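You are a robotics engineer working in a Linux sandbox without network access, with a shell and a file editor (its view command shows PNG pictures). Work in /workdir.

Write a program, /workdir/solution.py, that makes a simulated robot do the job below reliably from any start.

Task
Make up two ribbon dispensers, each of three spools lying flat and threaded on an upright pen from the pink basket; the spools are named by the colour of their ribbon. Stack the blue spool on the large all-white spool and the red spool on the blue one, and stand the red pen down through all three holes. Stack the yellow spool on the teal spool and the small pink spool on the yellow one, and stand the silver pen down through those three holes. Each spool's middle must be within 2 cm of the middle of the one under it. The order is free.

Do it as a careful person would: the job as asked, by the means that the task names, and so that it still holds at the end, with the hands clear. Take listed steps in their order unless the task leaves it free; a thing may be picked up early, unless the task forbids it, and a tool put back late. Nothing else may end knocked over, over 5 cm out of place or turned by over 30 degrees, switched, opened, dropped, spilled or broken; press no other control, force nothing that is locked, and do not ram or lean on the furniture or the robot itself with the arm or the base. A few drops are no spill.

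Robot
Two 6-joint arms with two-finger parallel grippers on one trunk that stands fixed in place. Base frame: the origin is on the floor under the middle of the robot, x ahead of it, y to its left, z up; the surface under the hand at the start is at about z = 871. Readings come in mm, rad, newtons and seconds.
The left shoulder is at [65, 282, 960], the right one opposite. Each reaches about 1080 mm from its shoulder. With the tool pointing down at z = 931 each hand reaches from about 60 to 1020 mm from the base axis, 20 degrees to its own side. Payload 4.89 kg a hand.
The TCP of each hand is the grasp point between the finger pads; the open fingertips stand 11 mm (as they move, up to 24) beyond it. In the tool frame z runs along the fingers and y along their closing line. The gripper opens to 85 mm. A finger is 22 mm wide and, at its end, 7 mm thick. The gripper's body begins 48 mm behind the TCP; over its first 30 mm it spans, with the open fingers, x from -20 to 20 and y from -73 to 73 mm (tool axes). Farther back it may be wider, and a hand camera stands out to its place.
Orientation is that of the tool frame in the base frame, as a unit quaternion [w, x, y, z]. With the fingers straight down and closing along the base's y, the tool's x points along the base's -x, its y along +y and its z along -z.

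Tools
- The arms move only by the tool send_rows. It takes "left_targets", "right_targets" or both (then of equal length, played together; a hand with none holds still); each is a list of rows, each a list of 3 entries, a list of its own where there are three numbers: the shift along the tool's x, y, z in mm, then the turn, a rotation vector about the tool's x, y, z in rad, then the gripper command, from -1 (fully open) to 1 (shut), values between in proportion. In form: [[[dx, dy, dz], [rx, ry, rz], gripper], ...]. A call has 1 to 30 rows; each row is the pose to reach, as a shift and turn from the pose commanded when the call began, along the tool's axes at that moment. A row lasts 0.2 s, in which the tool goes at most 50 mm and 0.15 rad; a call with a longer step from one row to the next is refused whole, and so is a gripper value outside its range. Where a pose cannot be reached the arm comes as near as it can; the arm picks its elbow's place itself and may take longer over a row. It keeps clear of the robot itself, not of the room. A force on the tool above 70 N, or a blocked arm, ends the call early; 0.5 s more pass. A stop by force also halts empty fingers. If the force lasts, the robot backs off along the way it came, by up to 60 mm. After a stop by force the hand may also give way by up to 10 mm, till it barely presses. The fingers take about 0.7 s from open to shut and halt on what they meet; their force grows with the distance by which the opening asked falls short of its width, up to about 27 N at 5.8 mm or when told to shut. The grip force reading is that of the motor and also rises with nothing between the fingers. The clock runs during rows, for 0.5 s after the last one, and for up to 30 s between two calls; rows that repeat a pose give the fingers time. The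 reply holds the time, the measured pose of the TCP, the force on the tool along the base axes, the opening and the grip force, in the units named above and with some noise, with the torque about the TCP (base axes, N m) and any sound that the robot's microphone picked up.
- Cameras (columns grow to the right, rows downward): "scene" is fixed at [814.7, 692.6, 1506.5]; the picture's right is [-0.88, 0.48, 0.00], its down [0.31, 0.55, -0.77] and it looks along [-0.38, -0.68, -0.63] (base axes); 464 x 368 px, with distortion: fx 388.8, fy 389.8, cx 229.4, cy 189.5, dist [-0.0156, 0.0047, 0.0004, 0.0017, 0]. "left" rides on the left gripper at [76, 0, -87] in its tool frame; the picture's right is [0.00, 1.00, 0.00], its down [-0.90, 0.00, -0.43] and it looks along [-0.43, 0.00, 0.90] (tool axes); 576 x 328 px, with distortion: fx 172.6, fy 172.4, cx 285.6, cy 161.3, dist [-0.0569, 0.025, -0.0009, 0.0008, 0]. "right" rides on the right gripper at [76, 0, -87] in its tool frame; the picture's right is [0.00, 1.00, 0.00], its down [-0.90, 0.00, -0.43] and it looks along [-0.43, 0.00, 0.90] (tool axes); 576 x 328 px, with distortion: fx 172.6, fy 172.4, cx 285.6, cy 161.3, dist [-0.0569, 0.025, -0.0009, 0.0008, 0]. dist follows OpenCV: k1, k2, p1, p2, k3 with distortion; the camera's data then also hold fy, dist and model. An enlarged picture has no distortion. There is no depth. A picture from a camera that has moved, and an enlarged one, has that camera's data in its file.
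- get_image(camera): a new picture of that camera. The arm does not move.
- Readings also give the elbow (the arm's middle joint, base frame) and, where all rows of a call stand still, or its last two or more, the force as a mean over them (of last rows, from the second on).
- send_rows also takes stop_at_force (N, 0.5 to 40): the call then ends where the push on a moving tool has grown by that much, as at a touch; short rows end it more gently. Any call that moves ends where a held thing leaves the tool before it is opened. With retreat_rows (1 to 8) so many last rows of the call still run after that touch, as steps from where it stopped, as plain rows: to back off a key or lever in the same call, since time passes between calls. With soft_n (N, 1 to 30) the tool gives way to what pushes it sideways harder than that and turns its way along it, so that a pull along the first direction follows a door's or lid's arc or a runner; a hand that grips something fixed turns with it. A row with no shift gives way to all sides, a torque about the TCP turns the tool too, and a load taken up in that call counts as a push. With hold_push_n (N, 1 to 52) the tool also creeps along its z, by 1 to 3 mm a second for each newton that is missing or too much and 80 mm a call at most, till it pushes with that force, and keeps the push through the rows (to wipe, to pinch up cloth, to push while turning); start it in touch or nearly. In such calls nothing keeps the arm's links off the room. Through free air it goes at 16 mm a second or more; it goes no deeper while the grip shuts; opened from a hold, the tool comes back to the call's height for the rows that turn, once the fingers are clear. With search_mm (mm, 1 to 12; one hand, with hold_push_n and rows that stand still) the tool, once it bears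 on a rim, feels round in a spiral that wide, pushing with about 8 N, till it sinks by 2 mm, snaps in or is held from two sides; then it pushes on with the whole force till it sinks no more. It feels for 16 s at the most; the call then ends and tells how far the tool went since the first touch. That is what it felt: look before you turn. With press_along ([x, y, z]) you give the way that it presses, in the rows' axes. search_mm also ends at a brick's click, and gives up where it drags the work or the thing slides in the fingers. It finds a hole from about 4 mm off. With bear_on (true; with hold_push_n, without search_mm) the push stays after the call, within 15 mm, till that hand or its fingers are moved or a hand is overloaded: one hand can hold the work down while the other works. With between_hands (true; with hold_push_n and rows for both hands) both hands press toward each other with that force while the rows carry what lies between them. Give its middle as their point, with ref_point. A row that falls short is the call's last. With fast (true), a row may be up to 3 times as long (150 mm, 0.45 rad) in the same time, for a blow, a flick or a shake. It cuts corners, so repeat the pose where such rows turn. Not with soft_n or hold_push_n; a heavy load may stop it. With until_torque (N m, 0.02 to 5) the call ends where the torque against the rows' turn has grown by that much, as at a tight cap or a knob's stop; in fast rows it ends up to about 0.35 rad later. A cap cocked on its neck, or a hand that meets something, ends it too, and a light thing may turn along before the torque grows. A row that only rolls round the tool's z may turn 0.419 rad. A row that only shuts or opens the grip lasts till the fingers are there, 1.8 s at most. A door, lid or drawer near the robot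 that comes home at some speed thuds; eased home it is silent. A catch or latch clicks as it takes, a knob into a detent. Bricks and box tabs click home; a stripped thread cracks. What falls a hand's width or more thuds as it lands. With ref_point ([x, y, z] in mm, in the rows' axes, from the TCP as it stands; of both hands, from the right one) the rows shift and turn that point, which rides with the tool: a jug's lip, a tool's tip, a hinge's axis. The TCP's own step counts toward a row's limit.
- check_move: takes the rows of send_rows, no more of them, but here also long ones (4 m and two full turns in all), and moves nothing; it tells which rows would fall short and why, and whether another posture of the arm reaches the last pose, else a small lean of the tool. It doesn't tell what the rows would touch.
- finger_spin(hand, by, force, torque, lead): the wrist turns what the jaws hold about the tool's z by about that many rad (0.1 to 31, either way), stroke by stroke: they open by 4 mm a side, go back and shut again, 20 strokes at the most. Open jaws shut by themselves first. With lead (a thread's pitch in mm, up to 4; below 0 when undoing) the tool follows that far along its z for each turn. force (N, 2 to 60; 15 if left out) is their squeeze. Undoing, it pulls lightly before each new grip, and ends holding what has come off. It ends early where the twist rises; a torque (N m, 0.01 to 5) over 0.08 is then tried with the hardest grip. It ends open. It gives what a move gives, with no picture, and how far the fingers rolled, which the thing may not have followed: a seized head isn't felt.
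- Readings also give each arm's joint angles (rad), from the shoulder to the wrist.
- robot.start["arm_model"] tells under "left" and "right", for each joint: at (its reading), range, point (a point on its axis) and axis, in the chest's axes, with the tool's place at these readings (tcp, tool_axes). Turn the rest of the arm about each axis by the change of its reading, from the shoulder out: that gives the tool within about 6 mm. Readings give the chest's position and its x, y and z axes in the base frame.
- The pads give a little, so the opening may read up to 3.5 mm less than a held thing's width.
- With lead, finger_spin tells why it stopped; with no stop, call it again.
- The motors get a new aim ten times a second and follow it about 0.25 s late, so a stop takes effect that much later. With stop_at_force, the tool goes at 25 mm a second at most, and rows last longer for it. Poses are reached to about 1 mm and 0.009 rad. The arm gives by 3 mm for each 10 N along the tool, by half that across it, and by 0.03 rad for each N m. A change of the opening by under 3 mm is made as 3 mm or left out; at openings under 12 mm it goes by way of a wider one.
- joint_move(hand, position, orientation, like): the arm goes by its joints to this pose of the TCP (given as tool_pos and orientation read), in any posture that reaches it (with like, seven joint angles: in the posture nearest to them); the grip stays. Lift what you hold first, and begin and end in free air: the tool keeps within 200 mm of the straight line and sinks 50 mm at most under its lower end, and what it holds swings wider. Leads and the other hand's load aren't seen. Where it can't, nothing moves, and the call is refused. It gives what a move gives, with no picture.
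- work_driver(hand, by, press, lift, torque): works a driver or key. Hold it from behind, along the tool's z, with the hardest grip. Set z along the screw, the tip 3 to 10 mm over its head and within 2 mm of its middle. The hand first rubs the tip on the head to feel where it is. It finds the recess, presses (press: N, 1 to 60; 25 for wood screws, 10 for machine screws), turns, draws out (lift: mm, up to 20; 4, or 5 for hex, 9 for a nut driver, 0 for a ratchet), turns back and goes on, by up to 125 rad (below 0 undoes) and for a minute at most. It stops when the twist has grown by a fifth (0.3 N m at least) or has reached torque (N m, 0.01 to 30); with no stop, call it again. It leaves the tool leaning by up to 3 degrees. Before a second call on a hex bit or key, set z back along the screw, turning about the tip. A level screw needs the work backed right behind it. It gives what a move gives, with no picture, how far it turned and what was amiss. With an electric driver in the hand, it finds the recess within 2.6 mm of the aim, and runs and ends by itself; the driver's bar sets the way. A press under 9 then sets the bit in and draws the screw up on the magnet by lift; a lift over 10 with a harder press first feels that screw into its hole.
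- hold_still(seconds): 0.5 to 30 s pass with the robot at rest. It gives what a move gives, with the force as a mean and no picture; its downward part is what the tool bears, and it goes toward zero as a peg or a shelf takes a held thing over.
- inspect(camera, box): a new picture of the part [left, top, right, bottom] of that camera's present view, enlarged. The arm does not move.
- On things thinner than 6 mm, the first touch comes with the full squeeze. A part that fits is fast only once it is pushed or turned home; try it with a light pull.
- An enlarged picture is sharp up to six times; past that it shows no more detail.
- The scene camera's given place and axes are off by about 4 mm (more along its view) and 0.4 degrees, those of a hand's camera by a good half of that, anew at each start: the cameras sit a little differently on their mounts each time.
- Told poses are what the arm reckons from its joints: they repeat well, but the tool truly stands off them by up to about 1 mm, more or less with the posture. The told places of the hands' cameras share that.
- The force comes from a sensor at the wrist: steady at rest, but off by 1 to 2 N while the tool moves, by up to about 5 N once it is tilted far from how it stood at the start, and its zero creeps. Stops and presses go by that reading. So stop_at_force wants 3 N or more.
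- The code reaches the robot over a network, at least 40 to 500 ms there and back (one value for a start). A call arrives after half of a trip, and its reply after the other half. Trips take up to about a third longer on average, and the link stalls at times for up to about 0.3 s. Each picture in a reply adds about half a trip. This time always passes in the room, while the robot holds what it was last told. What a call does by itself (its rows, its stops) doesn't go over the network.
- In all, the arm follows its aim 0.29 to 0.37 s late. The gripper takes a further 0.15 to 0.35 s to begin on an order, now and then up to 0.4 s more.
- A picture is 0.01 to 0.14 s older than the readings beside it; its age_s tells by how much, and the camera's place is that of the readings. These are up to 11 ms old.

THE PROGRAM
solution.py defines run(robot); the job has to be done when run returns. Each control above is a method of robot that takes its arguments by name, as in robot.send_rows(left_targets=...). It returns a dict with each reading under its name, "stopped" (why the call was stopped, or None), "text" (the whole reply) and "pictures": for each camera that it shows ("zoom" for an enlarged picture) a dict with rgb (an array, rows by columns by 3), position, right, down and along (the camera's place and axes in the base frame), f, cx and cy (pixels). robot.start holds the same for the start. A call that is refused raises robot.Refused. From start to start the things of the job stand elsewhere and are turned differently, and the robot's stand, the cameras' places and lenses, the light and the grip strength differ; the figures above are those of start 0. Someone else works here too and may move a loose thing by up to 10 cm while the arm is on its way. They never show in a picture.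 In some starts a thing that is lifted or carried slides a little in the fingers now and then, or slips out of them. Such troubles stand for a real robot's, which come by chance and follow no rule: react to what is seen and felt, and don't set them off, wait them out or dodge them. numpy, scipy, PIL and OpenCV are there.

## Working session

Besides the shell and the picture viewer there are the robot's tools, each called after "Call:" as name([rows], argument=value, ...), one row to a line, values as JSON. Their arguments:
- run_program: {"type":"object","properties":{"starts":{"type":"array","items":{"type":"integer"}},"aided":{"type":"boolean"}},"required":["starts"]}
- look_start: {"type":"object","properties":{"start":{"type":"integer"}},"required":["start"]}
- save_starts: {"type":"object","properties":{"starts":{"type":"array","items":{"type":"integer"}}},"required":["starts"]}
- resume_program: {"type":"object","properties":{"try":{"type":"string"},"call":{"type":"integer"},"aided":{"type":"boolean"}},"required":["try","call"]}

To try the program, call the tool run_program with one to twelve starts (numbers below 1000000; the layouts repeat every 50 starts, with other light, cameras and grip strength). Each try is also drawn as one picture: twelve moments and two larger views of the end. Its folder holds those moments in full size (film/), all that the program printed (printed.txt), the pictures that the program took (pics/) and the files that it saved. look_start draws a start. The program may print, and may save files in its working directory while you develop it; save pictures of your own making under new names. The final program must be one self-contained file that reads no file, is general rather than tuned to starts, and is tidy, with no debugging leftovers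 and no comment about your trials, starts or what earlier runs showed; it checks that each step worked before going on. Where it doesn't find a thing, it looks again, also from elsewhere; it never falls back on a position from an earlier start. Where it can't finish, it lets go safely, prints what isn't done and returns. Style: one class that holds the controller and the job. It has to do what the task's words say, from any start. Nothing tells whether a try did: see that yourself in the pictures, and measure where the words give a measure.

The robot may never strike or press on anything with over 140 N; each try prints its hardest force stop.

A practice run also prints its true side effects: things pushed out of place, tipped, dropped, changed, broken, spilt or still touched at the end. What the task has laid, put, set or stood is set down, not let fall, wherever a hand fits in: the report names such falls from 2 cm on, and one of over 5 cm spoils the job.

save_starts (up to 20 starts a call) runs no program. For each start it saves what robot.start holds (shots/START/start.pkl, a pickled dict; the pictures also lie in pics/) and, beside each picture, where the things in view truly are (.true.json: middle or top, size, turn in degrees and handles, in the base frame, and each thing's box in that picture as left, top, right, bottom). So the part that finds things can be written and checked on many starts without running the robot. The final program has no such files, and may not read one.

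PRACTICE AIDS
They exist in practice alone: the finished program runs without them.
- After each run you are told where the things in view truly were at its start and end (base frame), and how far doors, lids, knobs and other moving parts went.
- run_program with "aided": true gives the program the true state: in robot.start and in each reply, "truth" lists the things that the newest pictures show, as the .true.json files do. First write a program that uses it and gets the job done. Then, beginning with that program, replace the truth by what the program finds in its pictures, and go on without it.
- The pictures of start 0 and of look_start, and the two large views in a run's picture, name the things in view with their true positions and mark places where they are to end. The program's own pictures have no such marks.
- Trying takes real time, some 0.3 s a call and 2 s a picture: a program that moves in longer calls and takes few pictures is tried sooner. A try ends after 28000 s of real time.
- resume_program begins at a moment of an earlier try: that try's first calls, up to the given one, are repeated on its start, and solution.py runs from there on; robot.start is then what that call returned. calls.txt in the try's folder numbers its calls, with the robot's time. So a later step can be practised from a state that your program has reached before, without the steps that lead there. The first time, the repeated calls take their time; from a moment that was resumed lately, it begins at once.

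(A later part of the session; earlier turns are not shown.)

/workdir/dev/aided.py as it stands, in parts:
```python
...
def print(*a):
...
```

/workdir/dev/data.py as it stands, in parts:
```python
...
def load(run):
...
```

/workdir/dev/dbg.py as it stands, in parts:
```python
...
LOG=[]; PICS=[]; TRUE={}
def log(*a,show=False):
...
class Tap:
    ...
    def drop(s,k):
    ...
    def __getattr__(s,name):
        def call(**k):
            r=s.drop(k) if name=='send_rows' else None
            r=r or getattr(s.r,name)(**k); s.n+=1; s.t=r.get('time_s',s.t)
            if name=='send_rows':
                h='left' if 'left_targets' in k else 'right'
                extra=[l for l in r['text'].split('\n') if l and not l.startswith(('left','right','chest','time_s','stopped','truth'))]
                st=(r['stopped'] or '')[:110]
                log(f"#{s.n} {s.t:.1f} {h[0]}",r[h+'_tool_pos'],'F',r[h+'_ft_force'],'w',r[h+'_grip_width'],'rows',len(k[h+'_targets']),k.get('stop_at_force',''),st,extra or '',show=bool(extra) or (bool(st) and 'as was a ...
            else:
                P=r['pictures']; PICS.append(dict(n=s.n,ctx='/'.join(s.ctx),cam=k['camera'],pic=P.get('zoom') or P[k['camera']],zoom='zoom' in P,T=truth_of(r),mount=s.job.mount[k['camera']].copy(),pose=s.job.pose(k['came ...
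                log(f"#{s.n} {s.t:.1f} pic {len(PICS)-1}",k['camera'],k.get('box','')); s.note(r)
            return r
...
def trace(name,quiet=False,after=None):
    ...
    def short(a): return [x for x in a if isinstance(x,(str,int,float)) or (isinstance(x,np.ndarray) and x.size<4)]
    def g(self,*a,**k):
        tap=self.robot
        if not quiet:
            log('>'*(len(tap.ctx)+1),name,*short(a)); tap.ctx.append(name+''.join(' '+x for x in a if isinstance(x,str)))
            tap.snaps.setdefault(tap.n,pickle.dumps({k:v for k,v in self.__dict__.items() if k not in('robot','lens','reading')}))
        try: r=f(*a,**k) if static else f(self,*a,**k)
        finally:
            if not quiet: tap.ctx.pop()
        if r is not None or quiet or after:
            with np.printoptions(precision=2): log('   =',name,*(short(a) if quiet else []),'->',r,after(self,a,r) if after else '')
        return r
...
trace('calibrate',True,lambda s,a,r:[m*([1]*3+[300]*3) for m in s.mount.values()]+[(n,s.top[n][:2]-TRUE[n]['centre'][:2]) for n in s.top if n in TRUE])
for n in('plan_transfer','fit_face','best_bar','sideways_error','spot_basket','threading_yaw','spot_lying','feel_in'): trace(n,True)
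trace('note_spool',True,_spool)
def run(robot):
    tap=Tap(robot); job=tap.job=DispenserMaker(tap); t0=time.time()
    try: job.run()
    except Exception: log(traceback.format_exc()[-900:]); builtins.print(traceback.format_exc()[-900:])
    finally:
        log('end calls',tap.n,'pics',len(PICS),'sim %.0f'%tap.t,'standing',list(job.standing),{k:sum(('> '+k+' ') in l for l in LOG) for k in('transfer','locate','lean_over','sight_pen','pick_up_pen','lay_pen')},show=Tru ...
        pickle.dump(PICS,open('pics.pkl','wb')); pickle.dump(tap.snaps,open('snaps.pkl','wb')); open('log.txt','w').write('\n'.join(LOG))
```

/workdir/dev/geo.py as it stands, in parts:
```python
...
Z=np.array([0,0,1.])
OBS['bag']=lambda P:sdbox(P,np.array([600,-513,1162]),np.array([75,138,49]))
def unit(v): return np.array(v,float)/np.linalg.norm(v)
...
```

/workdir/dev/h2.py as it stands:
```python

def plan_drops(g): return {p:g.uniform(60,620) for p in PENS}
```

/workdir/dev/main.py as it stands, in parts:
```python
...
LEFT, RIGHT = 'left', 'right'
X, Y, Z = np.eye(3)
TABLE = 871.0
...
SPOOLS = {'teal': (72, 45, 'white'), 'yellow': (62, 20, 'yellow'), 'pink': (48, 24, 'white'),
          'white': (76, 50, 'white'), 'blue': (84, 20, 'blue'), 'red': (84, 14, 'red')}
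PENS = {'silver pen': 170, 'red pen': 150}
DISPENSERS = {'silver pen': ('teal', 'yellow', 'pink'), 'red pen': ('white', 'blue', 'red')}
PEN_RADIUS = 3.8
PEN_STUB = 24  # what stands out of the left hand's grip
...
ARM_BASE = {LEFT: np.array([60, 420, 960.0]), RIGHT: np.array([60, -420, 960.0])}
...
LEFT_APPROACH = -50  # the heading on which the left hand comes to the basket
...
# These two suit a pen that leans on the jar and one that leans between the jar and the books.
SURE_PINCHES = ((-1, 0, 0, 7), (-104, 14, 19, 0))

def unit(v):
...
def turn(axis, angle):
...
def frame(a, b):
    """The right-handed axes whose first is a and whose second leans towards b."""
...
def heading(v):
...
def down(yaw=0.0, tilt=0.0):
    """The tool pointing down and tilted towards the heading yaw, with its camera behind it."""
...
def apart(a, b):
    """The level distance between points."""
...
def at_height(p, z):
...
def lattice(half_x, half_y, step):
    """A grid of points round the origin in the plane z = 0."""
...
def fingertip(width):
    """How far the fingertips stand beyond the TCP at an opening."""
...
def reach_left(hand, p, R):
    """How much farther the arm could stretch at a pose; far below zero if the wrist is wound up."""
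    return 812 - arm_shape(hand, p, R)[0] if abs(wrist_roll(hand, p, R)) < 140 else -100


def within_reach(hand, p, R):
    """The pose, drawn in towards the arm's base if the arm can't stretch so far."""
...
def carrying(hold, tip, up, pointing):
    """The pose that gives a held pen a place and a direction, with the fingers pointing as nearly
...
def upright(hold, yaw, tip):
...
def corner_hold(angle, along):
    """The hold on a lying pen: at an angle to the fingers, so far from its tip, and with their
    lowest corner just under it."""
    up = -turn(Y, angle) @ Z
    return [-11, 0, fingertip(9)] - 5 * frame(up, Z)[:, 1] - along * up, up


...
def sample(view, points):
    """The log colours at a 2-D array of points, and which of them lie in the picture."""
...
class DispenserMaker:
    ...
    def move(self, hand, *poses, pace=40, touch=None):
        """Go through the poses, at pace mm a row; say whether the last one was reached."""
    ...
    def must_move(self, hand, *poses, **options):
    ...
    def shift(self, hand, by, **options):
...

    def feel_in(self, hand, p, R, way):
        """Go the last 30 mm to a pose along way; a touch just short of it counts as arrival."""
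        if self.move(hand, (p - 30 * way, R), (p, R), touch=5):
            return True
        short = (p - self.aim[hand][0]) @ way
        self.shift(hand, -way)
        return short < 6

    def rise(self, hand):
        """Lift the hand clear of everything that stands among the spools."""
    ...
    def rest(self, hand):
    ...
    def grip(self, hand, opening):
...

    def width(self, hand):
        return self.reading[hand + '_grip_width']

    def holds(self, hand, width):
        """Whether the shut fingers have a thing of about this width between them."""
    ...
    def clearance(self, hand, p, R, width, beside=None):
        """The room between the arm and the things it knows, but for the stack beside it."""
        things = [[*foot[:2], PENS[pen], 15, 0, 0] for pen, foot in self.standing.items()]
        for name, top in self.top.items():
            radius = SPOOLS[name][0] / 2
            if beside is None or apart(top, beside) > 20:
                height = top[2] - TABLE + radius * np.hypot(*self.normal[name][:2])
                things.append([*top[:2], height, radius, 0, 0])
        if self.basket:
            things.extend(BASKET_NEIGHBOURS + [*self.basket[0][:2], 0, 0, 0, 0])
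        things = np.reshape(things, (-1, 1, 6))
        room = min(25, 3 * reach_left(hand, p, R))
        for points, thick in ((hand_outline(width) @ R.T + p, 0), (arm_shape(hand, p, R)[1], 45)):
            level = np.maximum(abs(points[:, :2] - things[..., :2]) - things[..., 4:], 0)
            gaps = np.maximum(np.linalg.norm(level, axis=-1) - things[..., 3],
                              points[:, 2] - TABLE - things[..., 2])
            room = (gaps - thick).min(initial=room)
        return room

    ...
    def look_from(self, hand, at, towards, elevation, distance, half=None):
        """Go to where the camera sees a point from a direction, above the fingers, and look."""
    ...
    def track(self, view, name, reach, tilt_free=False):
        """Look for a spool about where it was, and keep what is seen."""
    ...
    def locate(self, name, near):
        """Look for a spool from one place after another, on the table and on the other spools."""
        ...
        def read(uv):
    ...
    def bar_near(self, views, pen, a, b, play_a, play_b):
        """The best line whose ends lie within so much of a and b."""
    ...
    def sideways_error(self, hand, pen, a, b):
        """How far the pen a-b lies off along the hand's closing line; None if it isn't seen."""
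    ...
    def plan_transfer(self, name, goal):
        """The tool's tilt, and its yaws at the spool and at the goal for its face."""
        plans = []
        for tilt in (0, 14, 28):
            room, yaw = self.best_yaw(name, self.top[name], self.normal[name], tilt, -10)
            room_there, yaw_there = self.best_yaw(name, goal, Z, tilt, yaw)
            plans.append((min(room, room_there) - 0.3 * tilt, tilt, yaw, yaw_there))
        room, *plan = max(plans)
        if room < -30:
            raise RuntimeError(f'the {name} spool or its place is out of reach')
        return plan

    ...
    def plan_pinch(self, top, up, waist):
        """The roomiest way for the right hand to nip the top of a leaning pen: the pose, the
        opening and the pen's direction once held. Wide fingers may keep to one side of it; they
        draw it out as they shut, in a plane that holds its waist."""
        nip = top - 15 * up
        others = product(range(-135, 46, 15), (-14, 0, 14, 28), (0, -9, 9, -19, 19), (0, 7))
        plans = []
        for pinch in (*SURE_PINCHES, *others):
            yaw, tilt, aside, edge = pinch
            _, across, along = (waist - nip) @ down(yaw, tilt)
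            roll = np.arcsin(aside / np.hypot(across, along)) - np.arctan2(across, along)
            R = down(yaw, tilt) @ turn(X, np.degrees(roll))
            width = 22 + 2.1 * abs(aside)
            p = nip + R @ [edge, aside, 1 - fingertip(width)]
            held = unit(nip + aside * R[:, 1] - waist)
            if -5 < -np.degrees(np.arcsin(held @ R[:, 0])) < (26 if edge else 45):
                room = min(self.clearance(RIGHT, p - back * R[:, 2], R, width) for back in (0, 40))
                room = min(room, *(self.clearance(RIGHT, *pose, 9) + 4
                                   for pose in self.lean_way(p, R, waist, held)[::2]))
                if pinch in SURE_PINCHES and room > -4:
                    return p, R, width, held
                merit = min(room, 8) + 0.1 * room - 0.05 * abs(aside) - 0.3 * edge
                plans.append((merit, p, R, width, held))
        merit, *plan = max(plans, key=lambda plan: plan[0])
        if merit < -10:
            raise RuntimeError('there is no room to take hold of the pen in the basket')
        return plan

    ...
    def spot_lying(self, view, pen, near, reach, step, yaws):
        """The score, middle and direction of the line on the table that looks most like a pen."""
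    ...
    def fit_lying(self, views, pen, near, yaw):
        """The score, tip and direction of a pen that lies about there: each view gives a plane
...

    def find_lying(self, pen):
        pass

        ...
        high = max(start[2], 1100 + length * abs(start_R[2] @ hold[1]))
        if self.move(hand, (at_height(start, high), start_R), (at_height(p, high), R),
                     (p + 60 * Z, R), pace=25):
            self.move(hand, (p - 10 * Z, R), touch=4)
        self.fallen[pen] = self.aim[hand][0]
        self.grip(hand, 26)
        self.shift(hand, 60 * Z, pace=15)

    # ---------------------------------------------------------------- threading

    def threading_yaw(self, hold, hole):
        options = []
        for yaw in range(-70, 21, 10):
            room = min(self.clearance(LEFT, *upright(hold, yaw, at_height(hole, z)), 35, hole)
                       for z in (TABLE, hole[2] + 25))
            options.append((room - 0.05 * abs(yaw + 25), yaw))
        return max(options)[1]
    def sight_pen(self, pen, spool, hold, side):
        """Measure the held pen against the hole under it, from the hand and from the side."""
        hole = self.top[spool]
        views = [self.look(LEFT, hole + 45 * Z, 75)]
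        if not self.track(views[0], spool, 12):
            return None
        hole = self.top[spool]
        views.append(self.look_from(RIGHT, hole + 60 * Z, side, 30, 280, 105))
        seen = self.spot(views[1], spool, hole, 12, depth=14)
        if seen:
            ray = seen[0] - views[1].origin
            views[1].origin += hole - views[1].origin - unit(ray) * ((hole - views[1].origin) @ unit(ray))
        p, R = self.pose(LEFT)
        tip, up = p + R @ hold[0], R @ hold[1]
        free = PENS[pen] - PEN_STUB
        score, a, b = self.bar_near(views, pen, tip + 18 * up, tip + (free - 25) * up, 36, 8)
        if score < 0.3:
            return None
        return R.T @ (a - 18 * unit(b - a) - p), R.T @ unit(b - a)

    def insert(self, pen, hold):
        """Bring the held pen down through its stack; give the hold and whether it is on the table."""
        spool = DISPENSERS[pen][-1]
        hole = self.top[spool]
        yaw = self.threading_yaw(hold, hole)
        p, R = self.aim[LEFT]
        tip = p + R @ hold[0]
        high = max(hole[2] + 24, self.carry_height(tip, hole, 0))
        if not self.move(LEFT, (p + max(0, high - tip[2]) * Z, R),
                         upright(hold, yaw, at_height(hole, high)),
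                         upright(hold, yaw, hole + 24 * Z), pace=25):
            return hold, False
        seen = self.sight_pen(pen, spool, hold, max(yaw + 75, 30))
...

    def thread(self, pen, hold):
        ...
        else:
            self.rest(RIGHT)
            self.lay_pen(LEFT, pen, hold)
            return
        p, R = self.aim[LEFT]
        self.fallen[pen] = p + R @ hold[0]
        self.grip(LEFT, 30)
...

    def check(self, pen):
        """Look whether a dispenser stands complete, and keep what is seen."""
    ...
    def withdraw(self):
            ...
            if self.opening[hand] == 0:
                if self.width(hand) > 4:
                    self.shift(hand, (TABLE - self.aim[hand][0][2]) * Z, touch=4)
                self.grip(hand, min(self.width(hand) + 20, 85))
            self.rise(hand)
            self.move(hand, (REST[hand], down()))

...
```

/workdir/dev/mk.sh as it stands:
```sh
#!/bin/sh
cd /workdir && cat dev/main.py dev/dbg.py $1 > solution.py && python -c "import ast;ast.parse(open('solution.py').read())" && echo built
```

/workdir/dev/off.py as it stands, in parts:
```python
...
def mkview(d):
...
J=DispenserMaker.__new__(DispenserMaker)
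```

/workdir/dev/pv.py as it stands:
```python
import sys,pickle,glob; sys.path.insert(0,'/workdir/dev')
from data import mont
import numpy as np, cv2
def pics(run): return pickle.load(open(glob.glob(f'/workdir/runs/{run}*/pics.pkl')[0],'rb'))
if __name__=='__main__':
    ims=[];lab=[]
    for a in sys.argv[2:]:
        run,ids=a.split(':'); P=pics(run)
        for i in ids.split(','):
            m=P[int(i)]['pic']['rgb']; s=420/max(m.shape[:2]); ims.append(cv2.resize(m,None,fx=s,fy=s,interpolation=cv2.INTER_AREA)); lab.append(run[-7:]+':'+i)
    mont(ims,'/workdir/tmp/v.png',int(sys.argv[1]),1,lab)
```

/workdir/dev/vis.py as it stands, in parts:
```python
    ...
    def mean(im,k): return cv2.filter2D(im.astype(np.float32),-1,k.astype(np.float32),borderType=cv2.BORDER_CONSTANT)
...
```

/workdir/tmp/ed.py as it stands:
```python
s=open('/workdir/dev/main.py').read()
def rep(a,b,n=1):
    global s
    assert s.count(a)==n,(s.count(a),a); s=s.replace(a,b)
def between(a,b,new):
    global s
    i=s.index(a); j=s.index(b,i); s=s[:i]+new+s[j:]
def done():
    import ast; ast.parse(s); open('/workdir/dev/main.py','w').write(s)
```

```bash
cd /workdir; cat > tmp/p4.py <<'E'
from ed import *
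rep("(-104, 14, 19, 0))","(-104, 14, -19, 0))")
rep("nip = top - 15 * up","nip = top - 16 * up")
rep("[edge, aside, 1 - fingertip(width)]","[edge, aside, -fingertip(width)]")
rep("return 812 - arm_shape","return 816 - arm_shape")
rep("room = min(25, 3 * reach_left(hand, p, R))","room = min(25, reach_left(hand, p, R))")
rep("if room < -30:","if room < -20:")
done()
E
dev/py tmp/p4.py; dev/py tmp/k3.py; sed -i "s/^OBS\['bag'\]=lambda/OBS['bagbox']=lambda/" dev/geo.py; dev/py tmp/k3.py | grep new | sed 's/bagbox[^ ]*//g'; sed -i "s/^OBS\['bagbox'\]=lambda/OBS['bag']=lambda/" dev/geo.py;  (dev/py tmp/k2.py 0 > tmp/o0.txt &  dev/py tmp/k2.py 1 > tmp/o1.txt; wait); tail -qn +9 tmp/o0.txt tmp/o1.txt | cut -c1-140
```

```text
old red [  0 -50] [ 694.13 -280.18 1024.66] yaw -1 tilt 2 w 22 model [ 3. 17.  8. -0. 29.] arm-bag:1 pad-jar:3 hand-jar:9
new red [  0 -50] [ 695.16 -280.2  1026.94] yaw -1 tilt 1 w 22 model [ 2. 15.  8.  5. 29.] arm-bag:4 pad-jar:4 hand-jar:8
old red [100  50] [ 694.13 -280.18 1024.66] yaw -1 tilt 2 w 22 model [ 3. 17.  8.  2. 29.] arm-bag:-13 pad-jar:3 hand-jar:9
new red [100  50] [ 695.16 -280.2  1026.94] yaw -1 tilt 1 w 22 model [ 2. 15.  8.  7. 29.] arm-bag:-11 pad-jar:4 hand-jar:8
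old red [100 -50] [ 694.13 -280.18 1024.66] yaw -1 tilt 2 w 22 model [ 3. 17.  8. -0. 29.] arm-bag:1 pad-jar:3 hand-jar:9
new red [100 -50] [ 695.16 -280.2  1026.94] yaw -1 tilt 1 w 22 model [ 2. 15.  8.  5. 29.] pad-jar:4 arm-bag:4 hand-jar:8
old red [ 0 50] [ 694.13 -280.18 1024.66] yaw -1 tilt 2 w 22 model [ 3. 17.  8.  2. 25.] arm-bag:-15 pad-jar:3 hand-jar:9
new red [ 0 50] [ 695.16 -280.2  1026.94] yaw -1 tilt 1 w 22 model [ 2. 15.  8.  7. 23.] arm-bag:-12 pad-jar:4 hand-jar:8
old sil [  0 -50] [ 687.88 -364.39 1035.21] yaw -108 tilt 20 w 62 model [ 8. 11. 12. 15. 15.] hand-bag:6 hand-jar:10 pad-pile:10
new sil [  0 -50] [ 688.32 -363.4  1035.3 ] yaw -108 tilt 20 w 62 model [ 7. 11. 12. 14. 14.] hand-bag:6 hand-jar:9 pad-pile:11
old sil [100  50] [ 687.88 -364.39 1035.21] yaw -108 tilt 20 w 62 model [ 8.  6. 12. 15. 15.] reach:3 hand-bag:6 hand-jar:10
new sil [100  50] [ 688.32 -363.4  1035.3 ] yaw -108 tilt 20 w 62 model [ 7.  4. 12. 14. 14.] reach:2 hand-bag:6 hand-jar:9
old sil [100 -50] [ 687.88 -364.39 1035.21] yaw -108 tilt 20 w 62 model [ 8. 11. 12. 15. 15.] hand-bag:6 hand-jar:10 pad-pile:10
new sil [100 -50] [ 688.32 -363.4  1035.3 ] yaw -108 tilt 20 w 62 model [ 7. 11. 12. 14. 14.] hand-bag:6 hand-jar:9 pad-pile:11
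old sil [ 0 50] [ 687.88 -364.39 1035.21] yaw -108 tilt 20 w 62 model [ 8. 11. 12. 15. 15.] hand-bag:6 hand-jar:10 pad-pile:10
new sil [ 0 50] [ 688.32 -363.4  1035.3 ] yaw -108 tilt 20 w 62 model [ 7. 11. 12. 14. 14.] hand-bag:6 hand-jar:9 pad-pile:11
new red [  0 -50] [ 695.16 -280.2  1026.94] yaw -1 tilt 1 w 22 model [ 2. 15.  8.  5. 29.] pad-jar:4 hand-jar:8 arm-bag:27
new red [100  50] [ 695.16 -280.2  1026.94] yaw -1 tilt 1 w 22 model [ 2. 15.  8.  7. 29.] pad-jar:4 hand-jar:8 arm-bag:22
new red [100 -50] [ 695.16 -280.2  1026.94] yaw -1 tilt 1 w 22 model [ 2. 15.  8.  5. 29.] pad-jar:4 hand-jar:8 arm-bag:26
new red [ 0 50] [ 695.16 -280.2  1026.94] yaw -1 tilt 1 w 22 model [ 2. 15.  8.  7. 23.] pad-jar:4 hand-jar:8 arm-bag:22
new sil [  0 -50] [ 688.32 -363.4  1035.3 ] yaw -108 tilt 20 w 62 model [ 7. 11. 12. 14. 14.] hand- hand-jar:9 pad-pile:11
new sil [100  50] [ 688.32 -363.4  1035.3 ] yaw -108 tilt 20 w 62 model [ 7.  4. 12. 14. 14.] reach:2 hand- hand-jar:9
new sil [100 -50] [ 688.32 -363.4  1035.3 ] yaw -108 tilt 20 w 62 model [ 7. 11. 12. 14. 14.] hand- hand-jar:9 pad-pile:11
new sil [ 0 50] [ 688.32 -363.4  1035.3 ] yaw -108 tilt 20 w 62 model [ 7. 11. 12. 14. 14.] hand- hand-jar:9 pad-pile:11
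sil [-35. -40.] t32 az36 [50  0] yaw -1 tilt 21 w 22 [-7.  0. 24.] model 6 arm-bag:8 pad-jar:28 hand-jar:30 0.2s
sil [-32. -18.] t32 az-54 [50  0] yaw -111 tilt 28 w 41 [-1.  9. 22.] model -3 hand-bag:-5 hand-pile:-3 pad-pile:8 3.6s
sil [-10. -22.] t32 az-144 [50  0] yaw -94 tilt 39 w 62 [-1. 19. 18.] model 4 pad-pile:13 hand-bag:21 hand-pile:35 0.2s
sil [-30.  -6.] t32 az36 [50  0] yaw -1 tilt 21 w 22 [-7.  0. 24.] model 18 arm-bag:21 pad-jar:29 hand-jar:30 0.2s
sil [-26.  15.] t32 az-54 [50  0] yaw -77 tilt 17 w 41 [-1.  9. 22.] model 2 hand-jar:5 hand-bag:8 arm-bag:20 4.3s
sil [-5. 12.] t32 az-144 [50  0] yaw -94 tilt 39 w 62 [-1. 19. 18.] model 25 pad-glue:30 hand-bag:41 pad-pile:42 0.2s
sil [-25.  27.] t32 az36 [50  0] yaw -1 tilt 21 w 22 [-7.  0. 24.] model 23 hand-jar:30 pad-jar:35 arm-bag:41 0.1s
sil [-21.  49.] t32 az-54 [50  0] yaw -4 tilt 22 w 62 [ -0. -19.  18.] model 6 hand-bag:4 arm-bag:12 hand-pile:17 4.2s
sil [ 1. 45.] t32 az-144 [50  0] yaw -94 tilt 39 w 62 [-1. 19. 18.] model 16 pad-glue:16 hand-glue:50 arm-pile:63 0.2s
sil [ -1. -45.] t29 az36 [50  0] yaw -1 tilt 18 w 22 [-7.  0. 24.] model -1 pad-jar:1 arm-bag:2 hand-jar:5 0.1s
sil [  3. -24.] t32 az-54 [50  0] yaw -109 tilt 23 w 62 [-1. 19. 18.] model 2 hand-pile:1 pad-pile:3 hand-bag:6 0.2s
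sil [ 25. -27.] t32 az-144 [50  0] yaw -94 tilt 39 w 62 [-1. 19. 18.] model -2 hand-bag:1 pad-pile:11 arm-bag:19 0.2s
sil [  5. -12.] t29 az36 [50  0] yaw -1 tilt 18 w 22 [-7.  0. 24.] model 1 hand-jar:2 pad-jar:3 arm-bag:5 0.1s
sil [ 8. 10.] t32 az-54 [50  0] yaw -105 tilt 21 w 41 [-0.  9. 22.] model -4 hand-jar:-4 pad-jar:2 hand-pile:7 4.0s
sil [30.  6.] t32 az-144 [50  0] yaw -94 tilt 39 w 62 [-1. 19. 18.] model 23 pad-glue:22 hand-bag:32 hand-glue:33 0.2s
sil [10. 22.] t32 az36 [50  0] yaw -1 tilt 21 w 22 [-7.  0. 24.] model -1 hand-jar:4 pad-jar:6 arm-bag:26 0.1s
sil [13. 43.] t32 az-54 [50  0] yaw 0 tilt 17 w 62 [ -0. -19.  18.] model 1 arm-bag:-5 hand-jar:-2 hand-bag:-2 4.2s
sil [35. 40.] t32 az-144 [50  0] yaw -105 tilt 21 w 22 [-0. -0. 24.] model 25 pad-glue:28 arm-bag:30 hand-jar:30 3.1s
red [-35. -40.] t32 az36 [50  0] yaw -1 tilt 21 w 22 [-7. -0. 24.] model -4 arm-bag:-5 pad-glue:25 pad-jar:30 0.2s
red [-32. -18.] t32 az-54 [50  0] yaw -94 tilt 22 w 41 [-1.  9. 22.] model -4 hand-bag:-8 hand-jar:1 arm-bag:14 4.9s
red [-10. -22.] t32 az-144 [50  0] yaw -93 tilt 41 w 62 [-1. 19. 18.] model 10 pad-pile:11 hand-pile:22 pad-glue:25 0.2s
red [-30.  -6.] t32 az36 [50  0] yaw -1 tilt 21 w 22 [-7.  0. 24.] model 20 arm-bag:6 pad-glue:28 pad-jar:30 0.1s
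red [-26.  15.] t32 az-54 [50  0] yaw -75 tilt 7 w 41 [-0.  9. 22.] model -0 hand-bag:-10 arm-bag:5 hand-jar:8 4.4s
red [-5. 12.] t32 az-144 [50  0] yaw -93 tilt 41 w 62 [-1. 19. 18.] model 23 pad-glue:13 hand-glue:31 pad-pile:45 0.2s
red [-25.  27.] t32 az36 [50  0] yaw -1 tilt 21 w 22 [-7.  0. 24.] model 25 arm-bag:32 pad-jar:34 hand-jar:39 0.2s
red [-21.  49.] t32 az-54 [50  0] yaw -30 tilt 14 w 62 [ -7. -19.  18.] model 4 hand-jar:4 hand-bag:6 pad-jar:12 4.5s
red [ 1. 45.] t32 az-144 [50  0] yaw -93 tilt 41 w 62 [-1. 19. 18.] model 7 pad-glue:1 hand-glue:33 arm-pile:56 0.2s
red [ -1. -45.] t30 az36 [50  0] yaw 15 tilt 14 w 62 [-7. 19. 18.] model 2 hand-jar:-4 arm-bag:-3 pad-jar:4 3.3s
red [  3. -24.] t32 az-54 [50  0] yaw -108 tilt 21 w 62 [-1. 19. 18.] model -4 hand-jar:-3 hand-bag:0 hand-pile:8 0.2s
red [ 25. -27.] t32 az-144 [50  0] yaw -93 tilt 41 w 62 [-1. 19. 18.] model 5 pad-pile:6 hand-bag:15 hand-pile:17 0.2s
red [  5. -12.] t29 az36 [50  0] yaw -1 tilt 18 w 22 [-7.  0. 24.] model 0 arm-bag:-6 pad-jar:2 hand-jar:8 0.1s
red [ 8. 10.] t32 az-54 [50  0] yaw -120 tilt 19 w 62 [-0. 19. 18.] model -3 hand-bag:-2 hand-jar:-1 pad-jar:3 4.1s
red [30.  6.] t32 az-144 [50  0] yaw -93 tilt 41 w 62 [-1. 19. 18.] model 15 pad-glue:10 hand-glue:11 arm-pile:27 0.2s
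red [10. 22.] t32 az36 [50  0] yaw -1 tilt 21 w 22 [-7.  0. 24.] model -2 pad-jar:3 hand-jar:5 arm-bag:18 0.2s
red [13. 43.] t32 az-54 [50  0] yaw -4 tilt 20 w 62 [ -7. -19.  18.] model 3 hand-jar:-6 pad-jar:2 arm-bag:11 4.0s
red [35. 40.] t32 az-144 [50  0] yaw -31 tilt 39 w 41 [-0. -9. 22.] model 17 pad-glue:22 arm-bag:26 hand-glue:28 2.9s
```

```bash
cd /workdir; cat > tmp/p5.py <<'E'
from ed import *
rep("if pinch in SURE_PINCHES and room > -4:","if pinch in SURE_PINCHES and room > -5:")
between("    def find_lying(self, pen):","    # ---------------------------------------------------------------- threading",'''    def look_down(self, at, ways, distance, half):
        """Views of a place on the table, from the hand that reaches it more easily."""
        at = np.maximum(at, [0, self.basket[0][1] + 110, 0])
        hand = min(ARM_BASE, key=lambda hand: max(apart(at, ARM_BASE[hand]), 780))
        self.rest(OTHER[hand])
        self.opening[hand] = 85
        return [self.look_from(hand, at, *way, distance, half) for way in ways]

    def find_lying(self, pen):
        """Look for a pen round where it fell, and then all along the table. Give its tip, its
        direction and the close views of it."""
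        fell = self.fallen.get(pen, self.basket[0])
        spools = np.mean(self.places, 0)
        for near in (fell, fell + 120 * X, *np.linspace(self.basket[0] + 60 * X, spools, 4),
                     spools + 150 * X):
            near = at_height(near, TABLE)
            view, = self.look_down(near, [(-55, 86)], 370, 250)
            score, near, along = self.spot_lying(view, pen, near, 220, 1.5, np.arange(0, 180, 1.5))
            if score > 0.17:
                views = self.look_down(near, [(-55, 86), (-110, 62), (0, 62)], 320, 120)
                score, tip, up = self.fit_lying(views, pen, near, heading(along))
                if score > 0.5 and TABLE - 8 < tip[2] < TABLE + 110:
                    return tip, up, views
        raise RuntimeError(f'the {pen} was not found')

    def lying_room(self, hand, hold, tip, up):
        """The room that a hand has for a hold on a lying pen, and above it."""
        p, R = carrying(hold, tip, up, -Z)
        poses = (p, R), (p + 45 * Z, R), within_reach(hand, p + 130 * Z, R)
        return min(self.clearance(hand, *pose, 20) for pose in poses)

    def plan_pick_up(self, pen, tip, up, views):
        """The hand and the hold for a lying pen, and whether that hold will do for threading."""
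        length = PENS[pen]
        choices = [(LEFT, 50, length - PEN_STUB)]
        choices += product(ARM_BASE, (-90, 90), np.arange(20, length - 10, 10))

        def merit(choice):
            hand, angle, along = choice
            spot = tip + along * up
            # Where something stands beside the pen, the views of the table top disagree.
            floor = lattice(14, 20, 2) @ turn(Z, heading(up)).T + at_height(spot, TABLE)
            light = np.array([sample(view, floor)[0].mean(-1) for view in views])
            clutter = (light - np.median(light, (1, 2), keepdims=True)).std(0).mean()
            return (min(self.lying_room(hand, corner_hold(angle, along), tip, up), 14)
                    - 100 * clutter + 6 * (angle == 50) - 2 * (hand == RIGHT)
                    - 0.04 * abs(along - length / 2)
                    - sum(15 for place, _ in self.bad_grasps if apart(place, spot) < 15))

        choices = [(hand, angle, along) for hand, angle, along in choices
                   if self.lying_room(hand, corner_hold(angle, along), tip, up) > 0]
        if not choices:
            raise RuntimeError(f'the {pen} lies out of reach')
        hand, angle, along = max(choices, key=merit)
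        return hand, corner_hold(angle, along), angle == 50

    def pick_up_pen(self, pen):
        """Take a lying pen by its top and give the hold; or first lay it where that can be done."""
        tip, up, views = self.find_lying(pen)
        length = PENS[pen]
        self.fallen[pen] = tip + length / 2 * up
        hand, hold, ready = self.plan_pick_up(pen, tip, up, views)
        p, R = carrying(hold, tip, up, -Z)
        above = within_reach(hand, at_height(p, 1130), R)
        self.rest(OTHER[hand])
        self.rise(hand)
        self.opening[hand] = 20
        self.must_move(hand, above)
        if self.move(hand, (p + 45 * Z, R), touch=8):
            error = self.sideways_error(hand, pen, tip + 10 * up, tip + (length - 5) * up)
            if self.feel_in(hand, p if error is None else p + error, R, -Z, play=9):
                hold = R.T @ (tip - at_height(p, self.aim[hand][0][2])), hold[1]
                self.grip(hand, 0)
        if not self.holds(hand, 9):
            self.bad_grasps.append((p + fingertip(9) * R[:, 2], 0))
            self.grip(hand, 20)
        self.move(hand, (p + 45 * Z, R), above, pace=20)
        if not self.holds(hand, 9):
            return None
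        if not ready:
            self.lay_pen(hand, pen, hold)
            return None
        free = np.array([600, 200, 1210])
        self.move(LEFT, (free, down(LEFT_APPROACH, -40)),
                  (free, upright(hold, LEFT_APPROACH, free)[1]), pace=25)
        return hold

    def lay_pen(self, hand, pen, hold):
        """Lay the held pen on the bare table, between two of the places where spools lay."""
        length = PENS[pen]
        options = []
        for a, b in permutations(self.places, 2):
            up = unit(b - a)
            tip = (a + b - length * up) / 2 + PEN_RADIUS * Z
            line = np.linspace(tip, tip + length * up, 20)
            room = min(self.lying_room(hand, hold, tip, up),
                       self.lying_room(LEFT, corner_hold(50, length - PEN_STUB), tip, up),
                       *(apart(line, top).min() - SPOOLS[name][0] / 2
                         for name, top in self.top.items()))
            options.append((room - 0.05 * abs(apart(a, b) - length), tip, up))
        _, tip, up = max(options, key=lambda option: option[0])
        p, R = carrying(hold, tip, up, -Z)
        start, start_R = self.aim[hand]
        high = max(start[2], 1100 + length * abs(start_R[2] @ hold[1]))
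        self.move(hand, within_reach(hand, at_height(start, high), start_R),
                  within_reach(hand, at_height(p, high), R), (p + 45 * Z, R), pace=25)
        self.fallen[pen] = self.aim[hand][0]
        self.put_down(hand)
        self.shift(hand, 45 * Z, pace=15)

''')
rep('''    def feel_in(self, hand, p, R, way):
        """Go the last 30 mm to a pose along way; a touch just short of it counts as arrival."""''','''    def feel_in(self, hand, p, R, way, play=6):
        """Go the last 30 mm to a pose along way; a touch within play of it counts as arrival."""''')
rep("        return short < 6\n","        return short < play\n")
rep("fingertip(9)] - 5 * frame(up, Z)","fingertip(9)] - 7 * frame(up, Z)")
rep("X, Y, Z = np.eye(3)","OTHER = {LEFT: RIGHT, RIGHT: LEFT}\nX, Y, Z = np.eye(3)")
rep('''    def width(self, hand):''','''    def put_down(self, hand):
        """Lower whatever the shut hand holds till it touches, and let go."""
        if self.width(hand) > 4:
            self.shift(hand, (TABLE - self.aim[hand][0][2]) * Z, touch=4)
        self.grip(hand, min(self.width(hand) + 16, 85))

    def width(self, hand):''')
rep('''                if self.width(hand) > 4:
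                    self.shift(hand, (TABLE - self.aim[hand][0][2]) * Z, touch=4)
                self.grip(hand, min(self.width(hand) + 20, 85))
''','''                self.put_down(hand)
''')
rep('''            self.lay_pen(LEFT, pen, hold)
            return
''','''            self.lay_pen(LEFT, pen, hold)
            self.check(pen)
            return
''')
between('''        spool = DISPENSERS[pen][-1]
        views = []
''','''        hole = self.top[spool]
        score, a, b = self.bar_near(views, pen, hole + 6''','''        spool = DISPENSERS[pen][-1]
        views, seen = [], False
        self.opening[LEFT] = 85
        for towards in (-70, 10):
            views.append(self.look_from(LEFT, self.top[spool] + 30 * Z, towards, 48, 290, 90))
            seen |= self.track(views[-1], spool, 25)
        if not seen:
            self.locate(spool, self.top[spool])
''')
done()
E
dev/py tmp/p5.py; python - <<'E'
s=open('/workdir/dev/dbg.py').read()
s=s.replace("            r=s.drop(k) if name=='send_rows' else None\n","            if s.t>CAP: raise KeyboardInterrupt\n            r=s.drop(k) if name=='send_rows' else None\n")
s=s.replace("LOG=[];","CAP=900; LOG=[];")
s=s.replace("    except Exception: log(","    except KeyboardInterrupt: log('CAPPED',show=True)\n    except Exception: log(")
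s=s.replace("'spot_lying','feel_in')","'spot_lying','fit_lying','plan_pick_up','plan_pinch','feel_in')")
s=s.replace("        if r is not None or quiet or after:\n            with np.printoptions(precision=2): log('   =',name,*(short(a) if quiet else []),'->',r,","        if r is not None or quiet or after:\n            with np.printoptions(precision=2): log('   =',name,*(short(a) if quiet else []),'->',r[:2] if name=='find_lying' else r,")
open('/workdir/dev/dbg.py','w').write(s)
E
cat > tmp/r4.py <<'E'
from off import *
D=pickle.load(open('/workdir/tmp/lying.pkl','rb'))
seen=set(); part=int(sys.argv[1]); n=0
for k,d in enumerate(D):
    pen=d['pen']; t=d['T'][pen]; c=np.array(t['centre']); key=(d['run'],pen,tuple(np.round(c/15)),tuple(np.round(d['at']/80)))
    if not d['wide'] or key in seen or pen=='red pen' or not d['true'] or apart(c,d['at'])>240: continue
    seen.add(key); n+=1
    if n%2!=part: continue
    V=mkview(d['G'][0]); J.basket=(np.array([645,-340,900]),0); t0=time.time()
    s,m,al=J.spot_lying(V,pen,d['at'],220,1.5,np.arange(0,180,1.5))
    print(k,d['run'],'%.2f'%s,'miss %.0f'%apart(m,c),'off %.0f'%apart(c,d['at']),m,'%.1fs'%(time.time()-t0),flush=True)
E
(dev/py tmp/r4.py 0 > tmp/o0.txt &  dev/py tmp/r4.py 1 > tmp/o1.txt; wait); sort -n tmp/o0.txt tmp/o1.txt
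```

```text
7 start26 0.17 miss 279 off 34 [573.88  32.97 874.8 ] 5.4s
9 start26 0.17 miss 360 off 204 [ 675.33 -341.9   874.8 ] 5.3s
25 start27 0.57 miss 8 off 27 [885.47  66.41 874.8 ] 4.5s
27 start27 0.61 miss 12 off 166 [887.08  69.62 874.8 ] 4.3s
40 start29 0.46 miss 6 off 11 [802.32  54.75 874.8 ] 4.6s
42 start29 0.50 miss 7 off 145 [803.09  53.59 874.8 ] 4.7s
44 start29 0.42 miss 1 off 53 [692.06  56.87 874.8 ] 4.3s
46 start29 0.32 miss 3 off 96 [694.41  60.43 874.8 ] 4.2s
59 start29 0.39 miss 3 off 5 [687.11  50.5  874.8 ] 4.4s
61 start29 0.39 miss 3 off 82 [686.47  52.74 874.8 ] 4.3s
65 start29 0.45 miss 2 off 65 [579.8  199.64 874.8 ] 4.4s
67 start52 0.68 miss 5 off 62 [802.9  -5.3 874.8] 4.3s
69 start52 0.48 miss 2 off 48 [536.26 179.19 874.8 ] 4.4s
71 start52 0.84 miss 3 off 14 [571.94 266.19 874.8 ] 4.3s
82 start53 0.74 miss 7 off 63 [873.19  -8.59 874.8 ] 4.2s
86 start53 0.72 miss 6 off 9 [872.68  -9.88 874.8 ] 4.4s
88 start54 0.29 miss 15 off 76 [855.42 215.23 874.8 ] 4.6s
101 start55 0.50 miss 6 off 53 [830.5  125.42 874.8 ] 4.2s
110 start55 0.61 miss 16 off 124 [836.31 116.98 874.8 ] 4.1s
112 start55 0.74 miss 14 off 182 [835.03 118.53 874.8 ] 4.2s
118 start55 0.69 miss 12 off 208 [834.63 121.23 874.8 ] 4.3s
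122 start56 0.42 miss 46 off 54 [898.21 145.86 874.8 ] 4.3s
129 start56 0.50 miss 284 off 8 [657.26 -73.62 874.8 ] 4.1s
131 start56 0.46 miss 13 off 170 [872.33  92.82 874.8 ] 4.2s
145 start58 0.59 miss 6 off 54 [826.22 -69.58 874.8 ] 4.1s
147 start58 0.26 miss 62 off 103 [719.68 106.36 874.8 ] 4.2s
151 start58 0.19 miss 12 off 229 [685.42  70.34 874.8 ] 4.3s
155 start58 0.26 miss 66 off 150 [722.98 109.75 874.8 ] 4.2s
157 start58 0.51 miss 15 off 9 [670.25  47.95 874.8 ] 4.2s
172 start58 0.57 miss 23 off 113 [642.29  25.83 874.8 ] 4.2s
176 start58 0.15 miss 214 off 210 [866.47  -8.2  874.8 ] 4.1s
178 start58 0.61 miss 2 off 46 [659.61  42.68 874.8 ] 4.2s
180 start58 0.21 miss 12 off 136 [666.85  49.4  874.8 ] 4.0s
```

```bash
cd /workdir; sh dev/mk.sh dev/h2.py
```

```text
built
```

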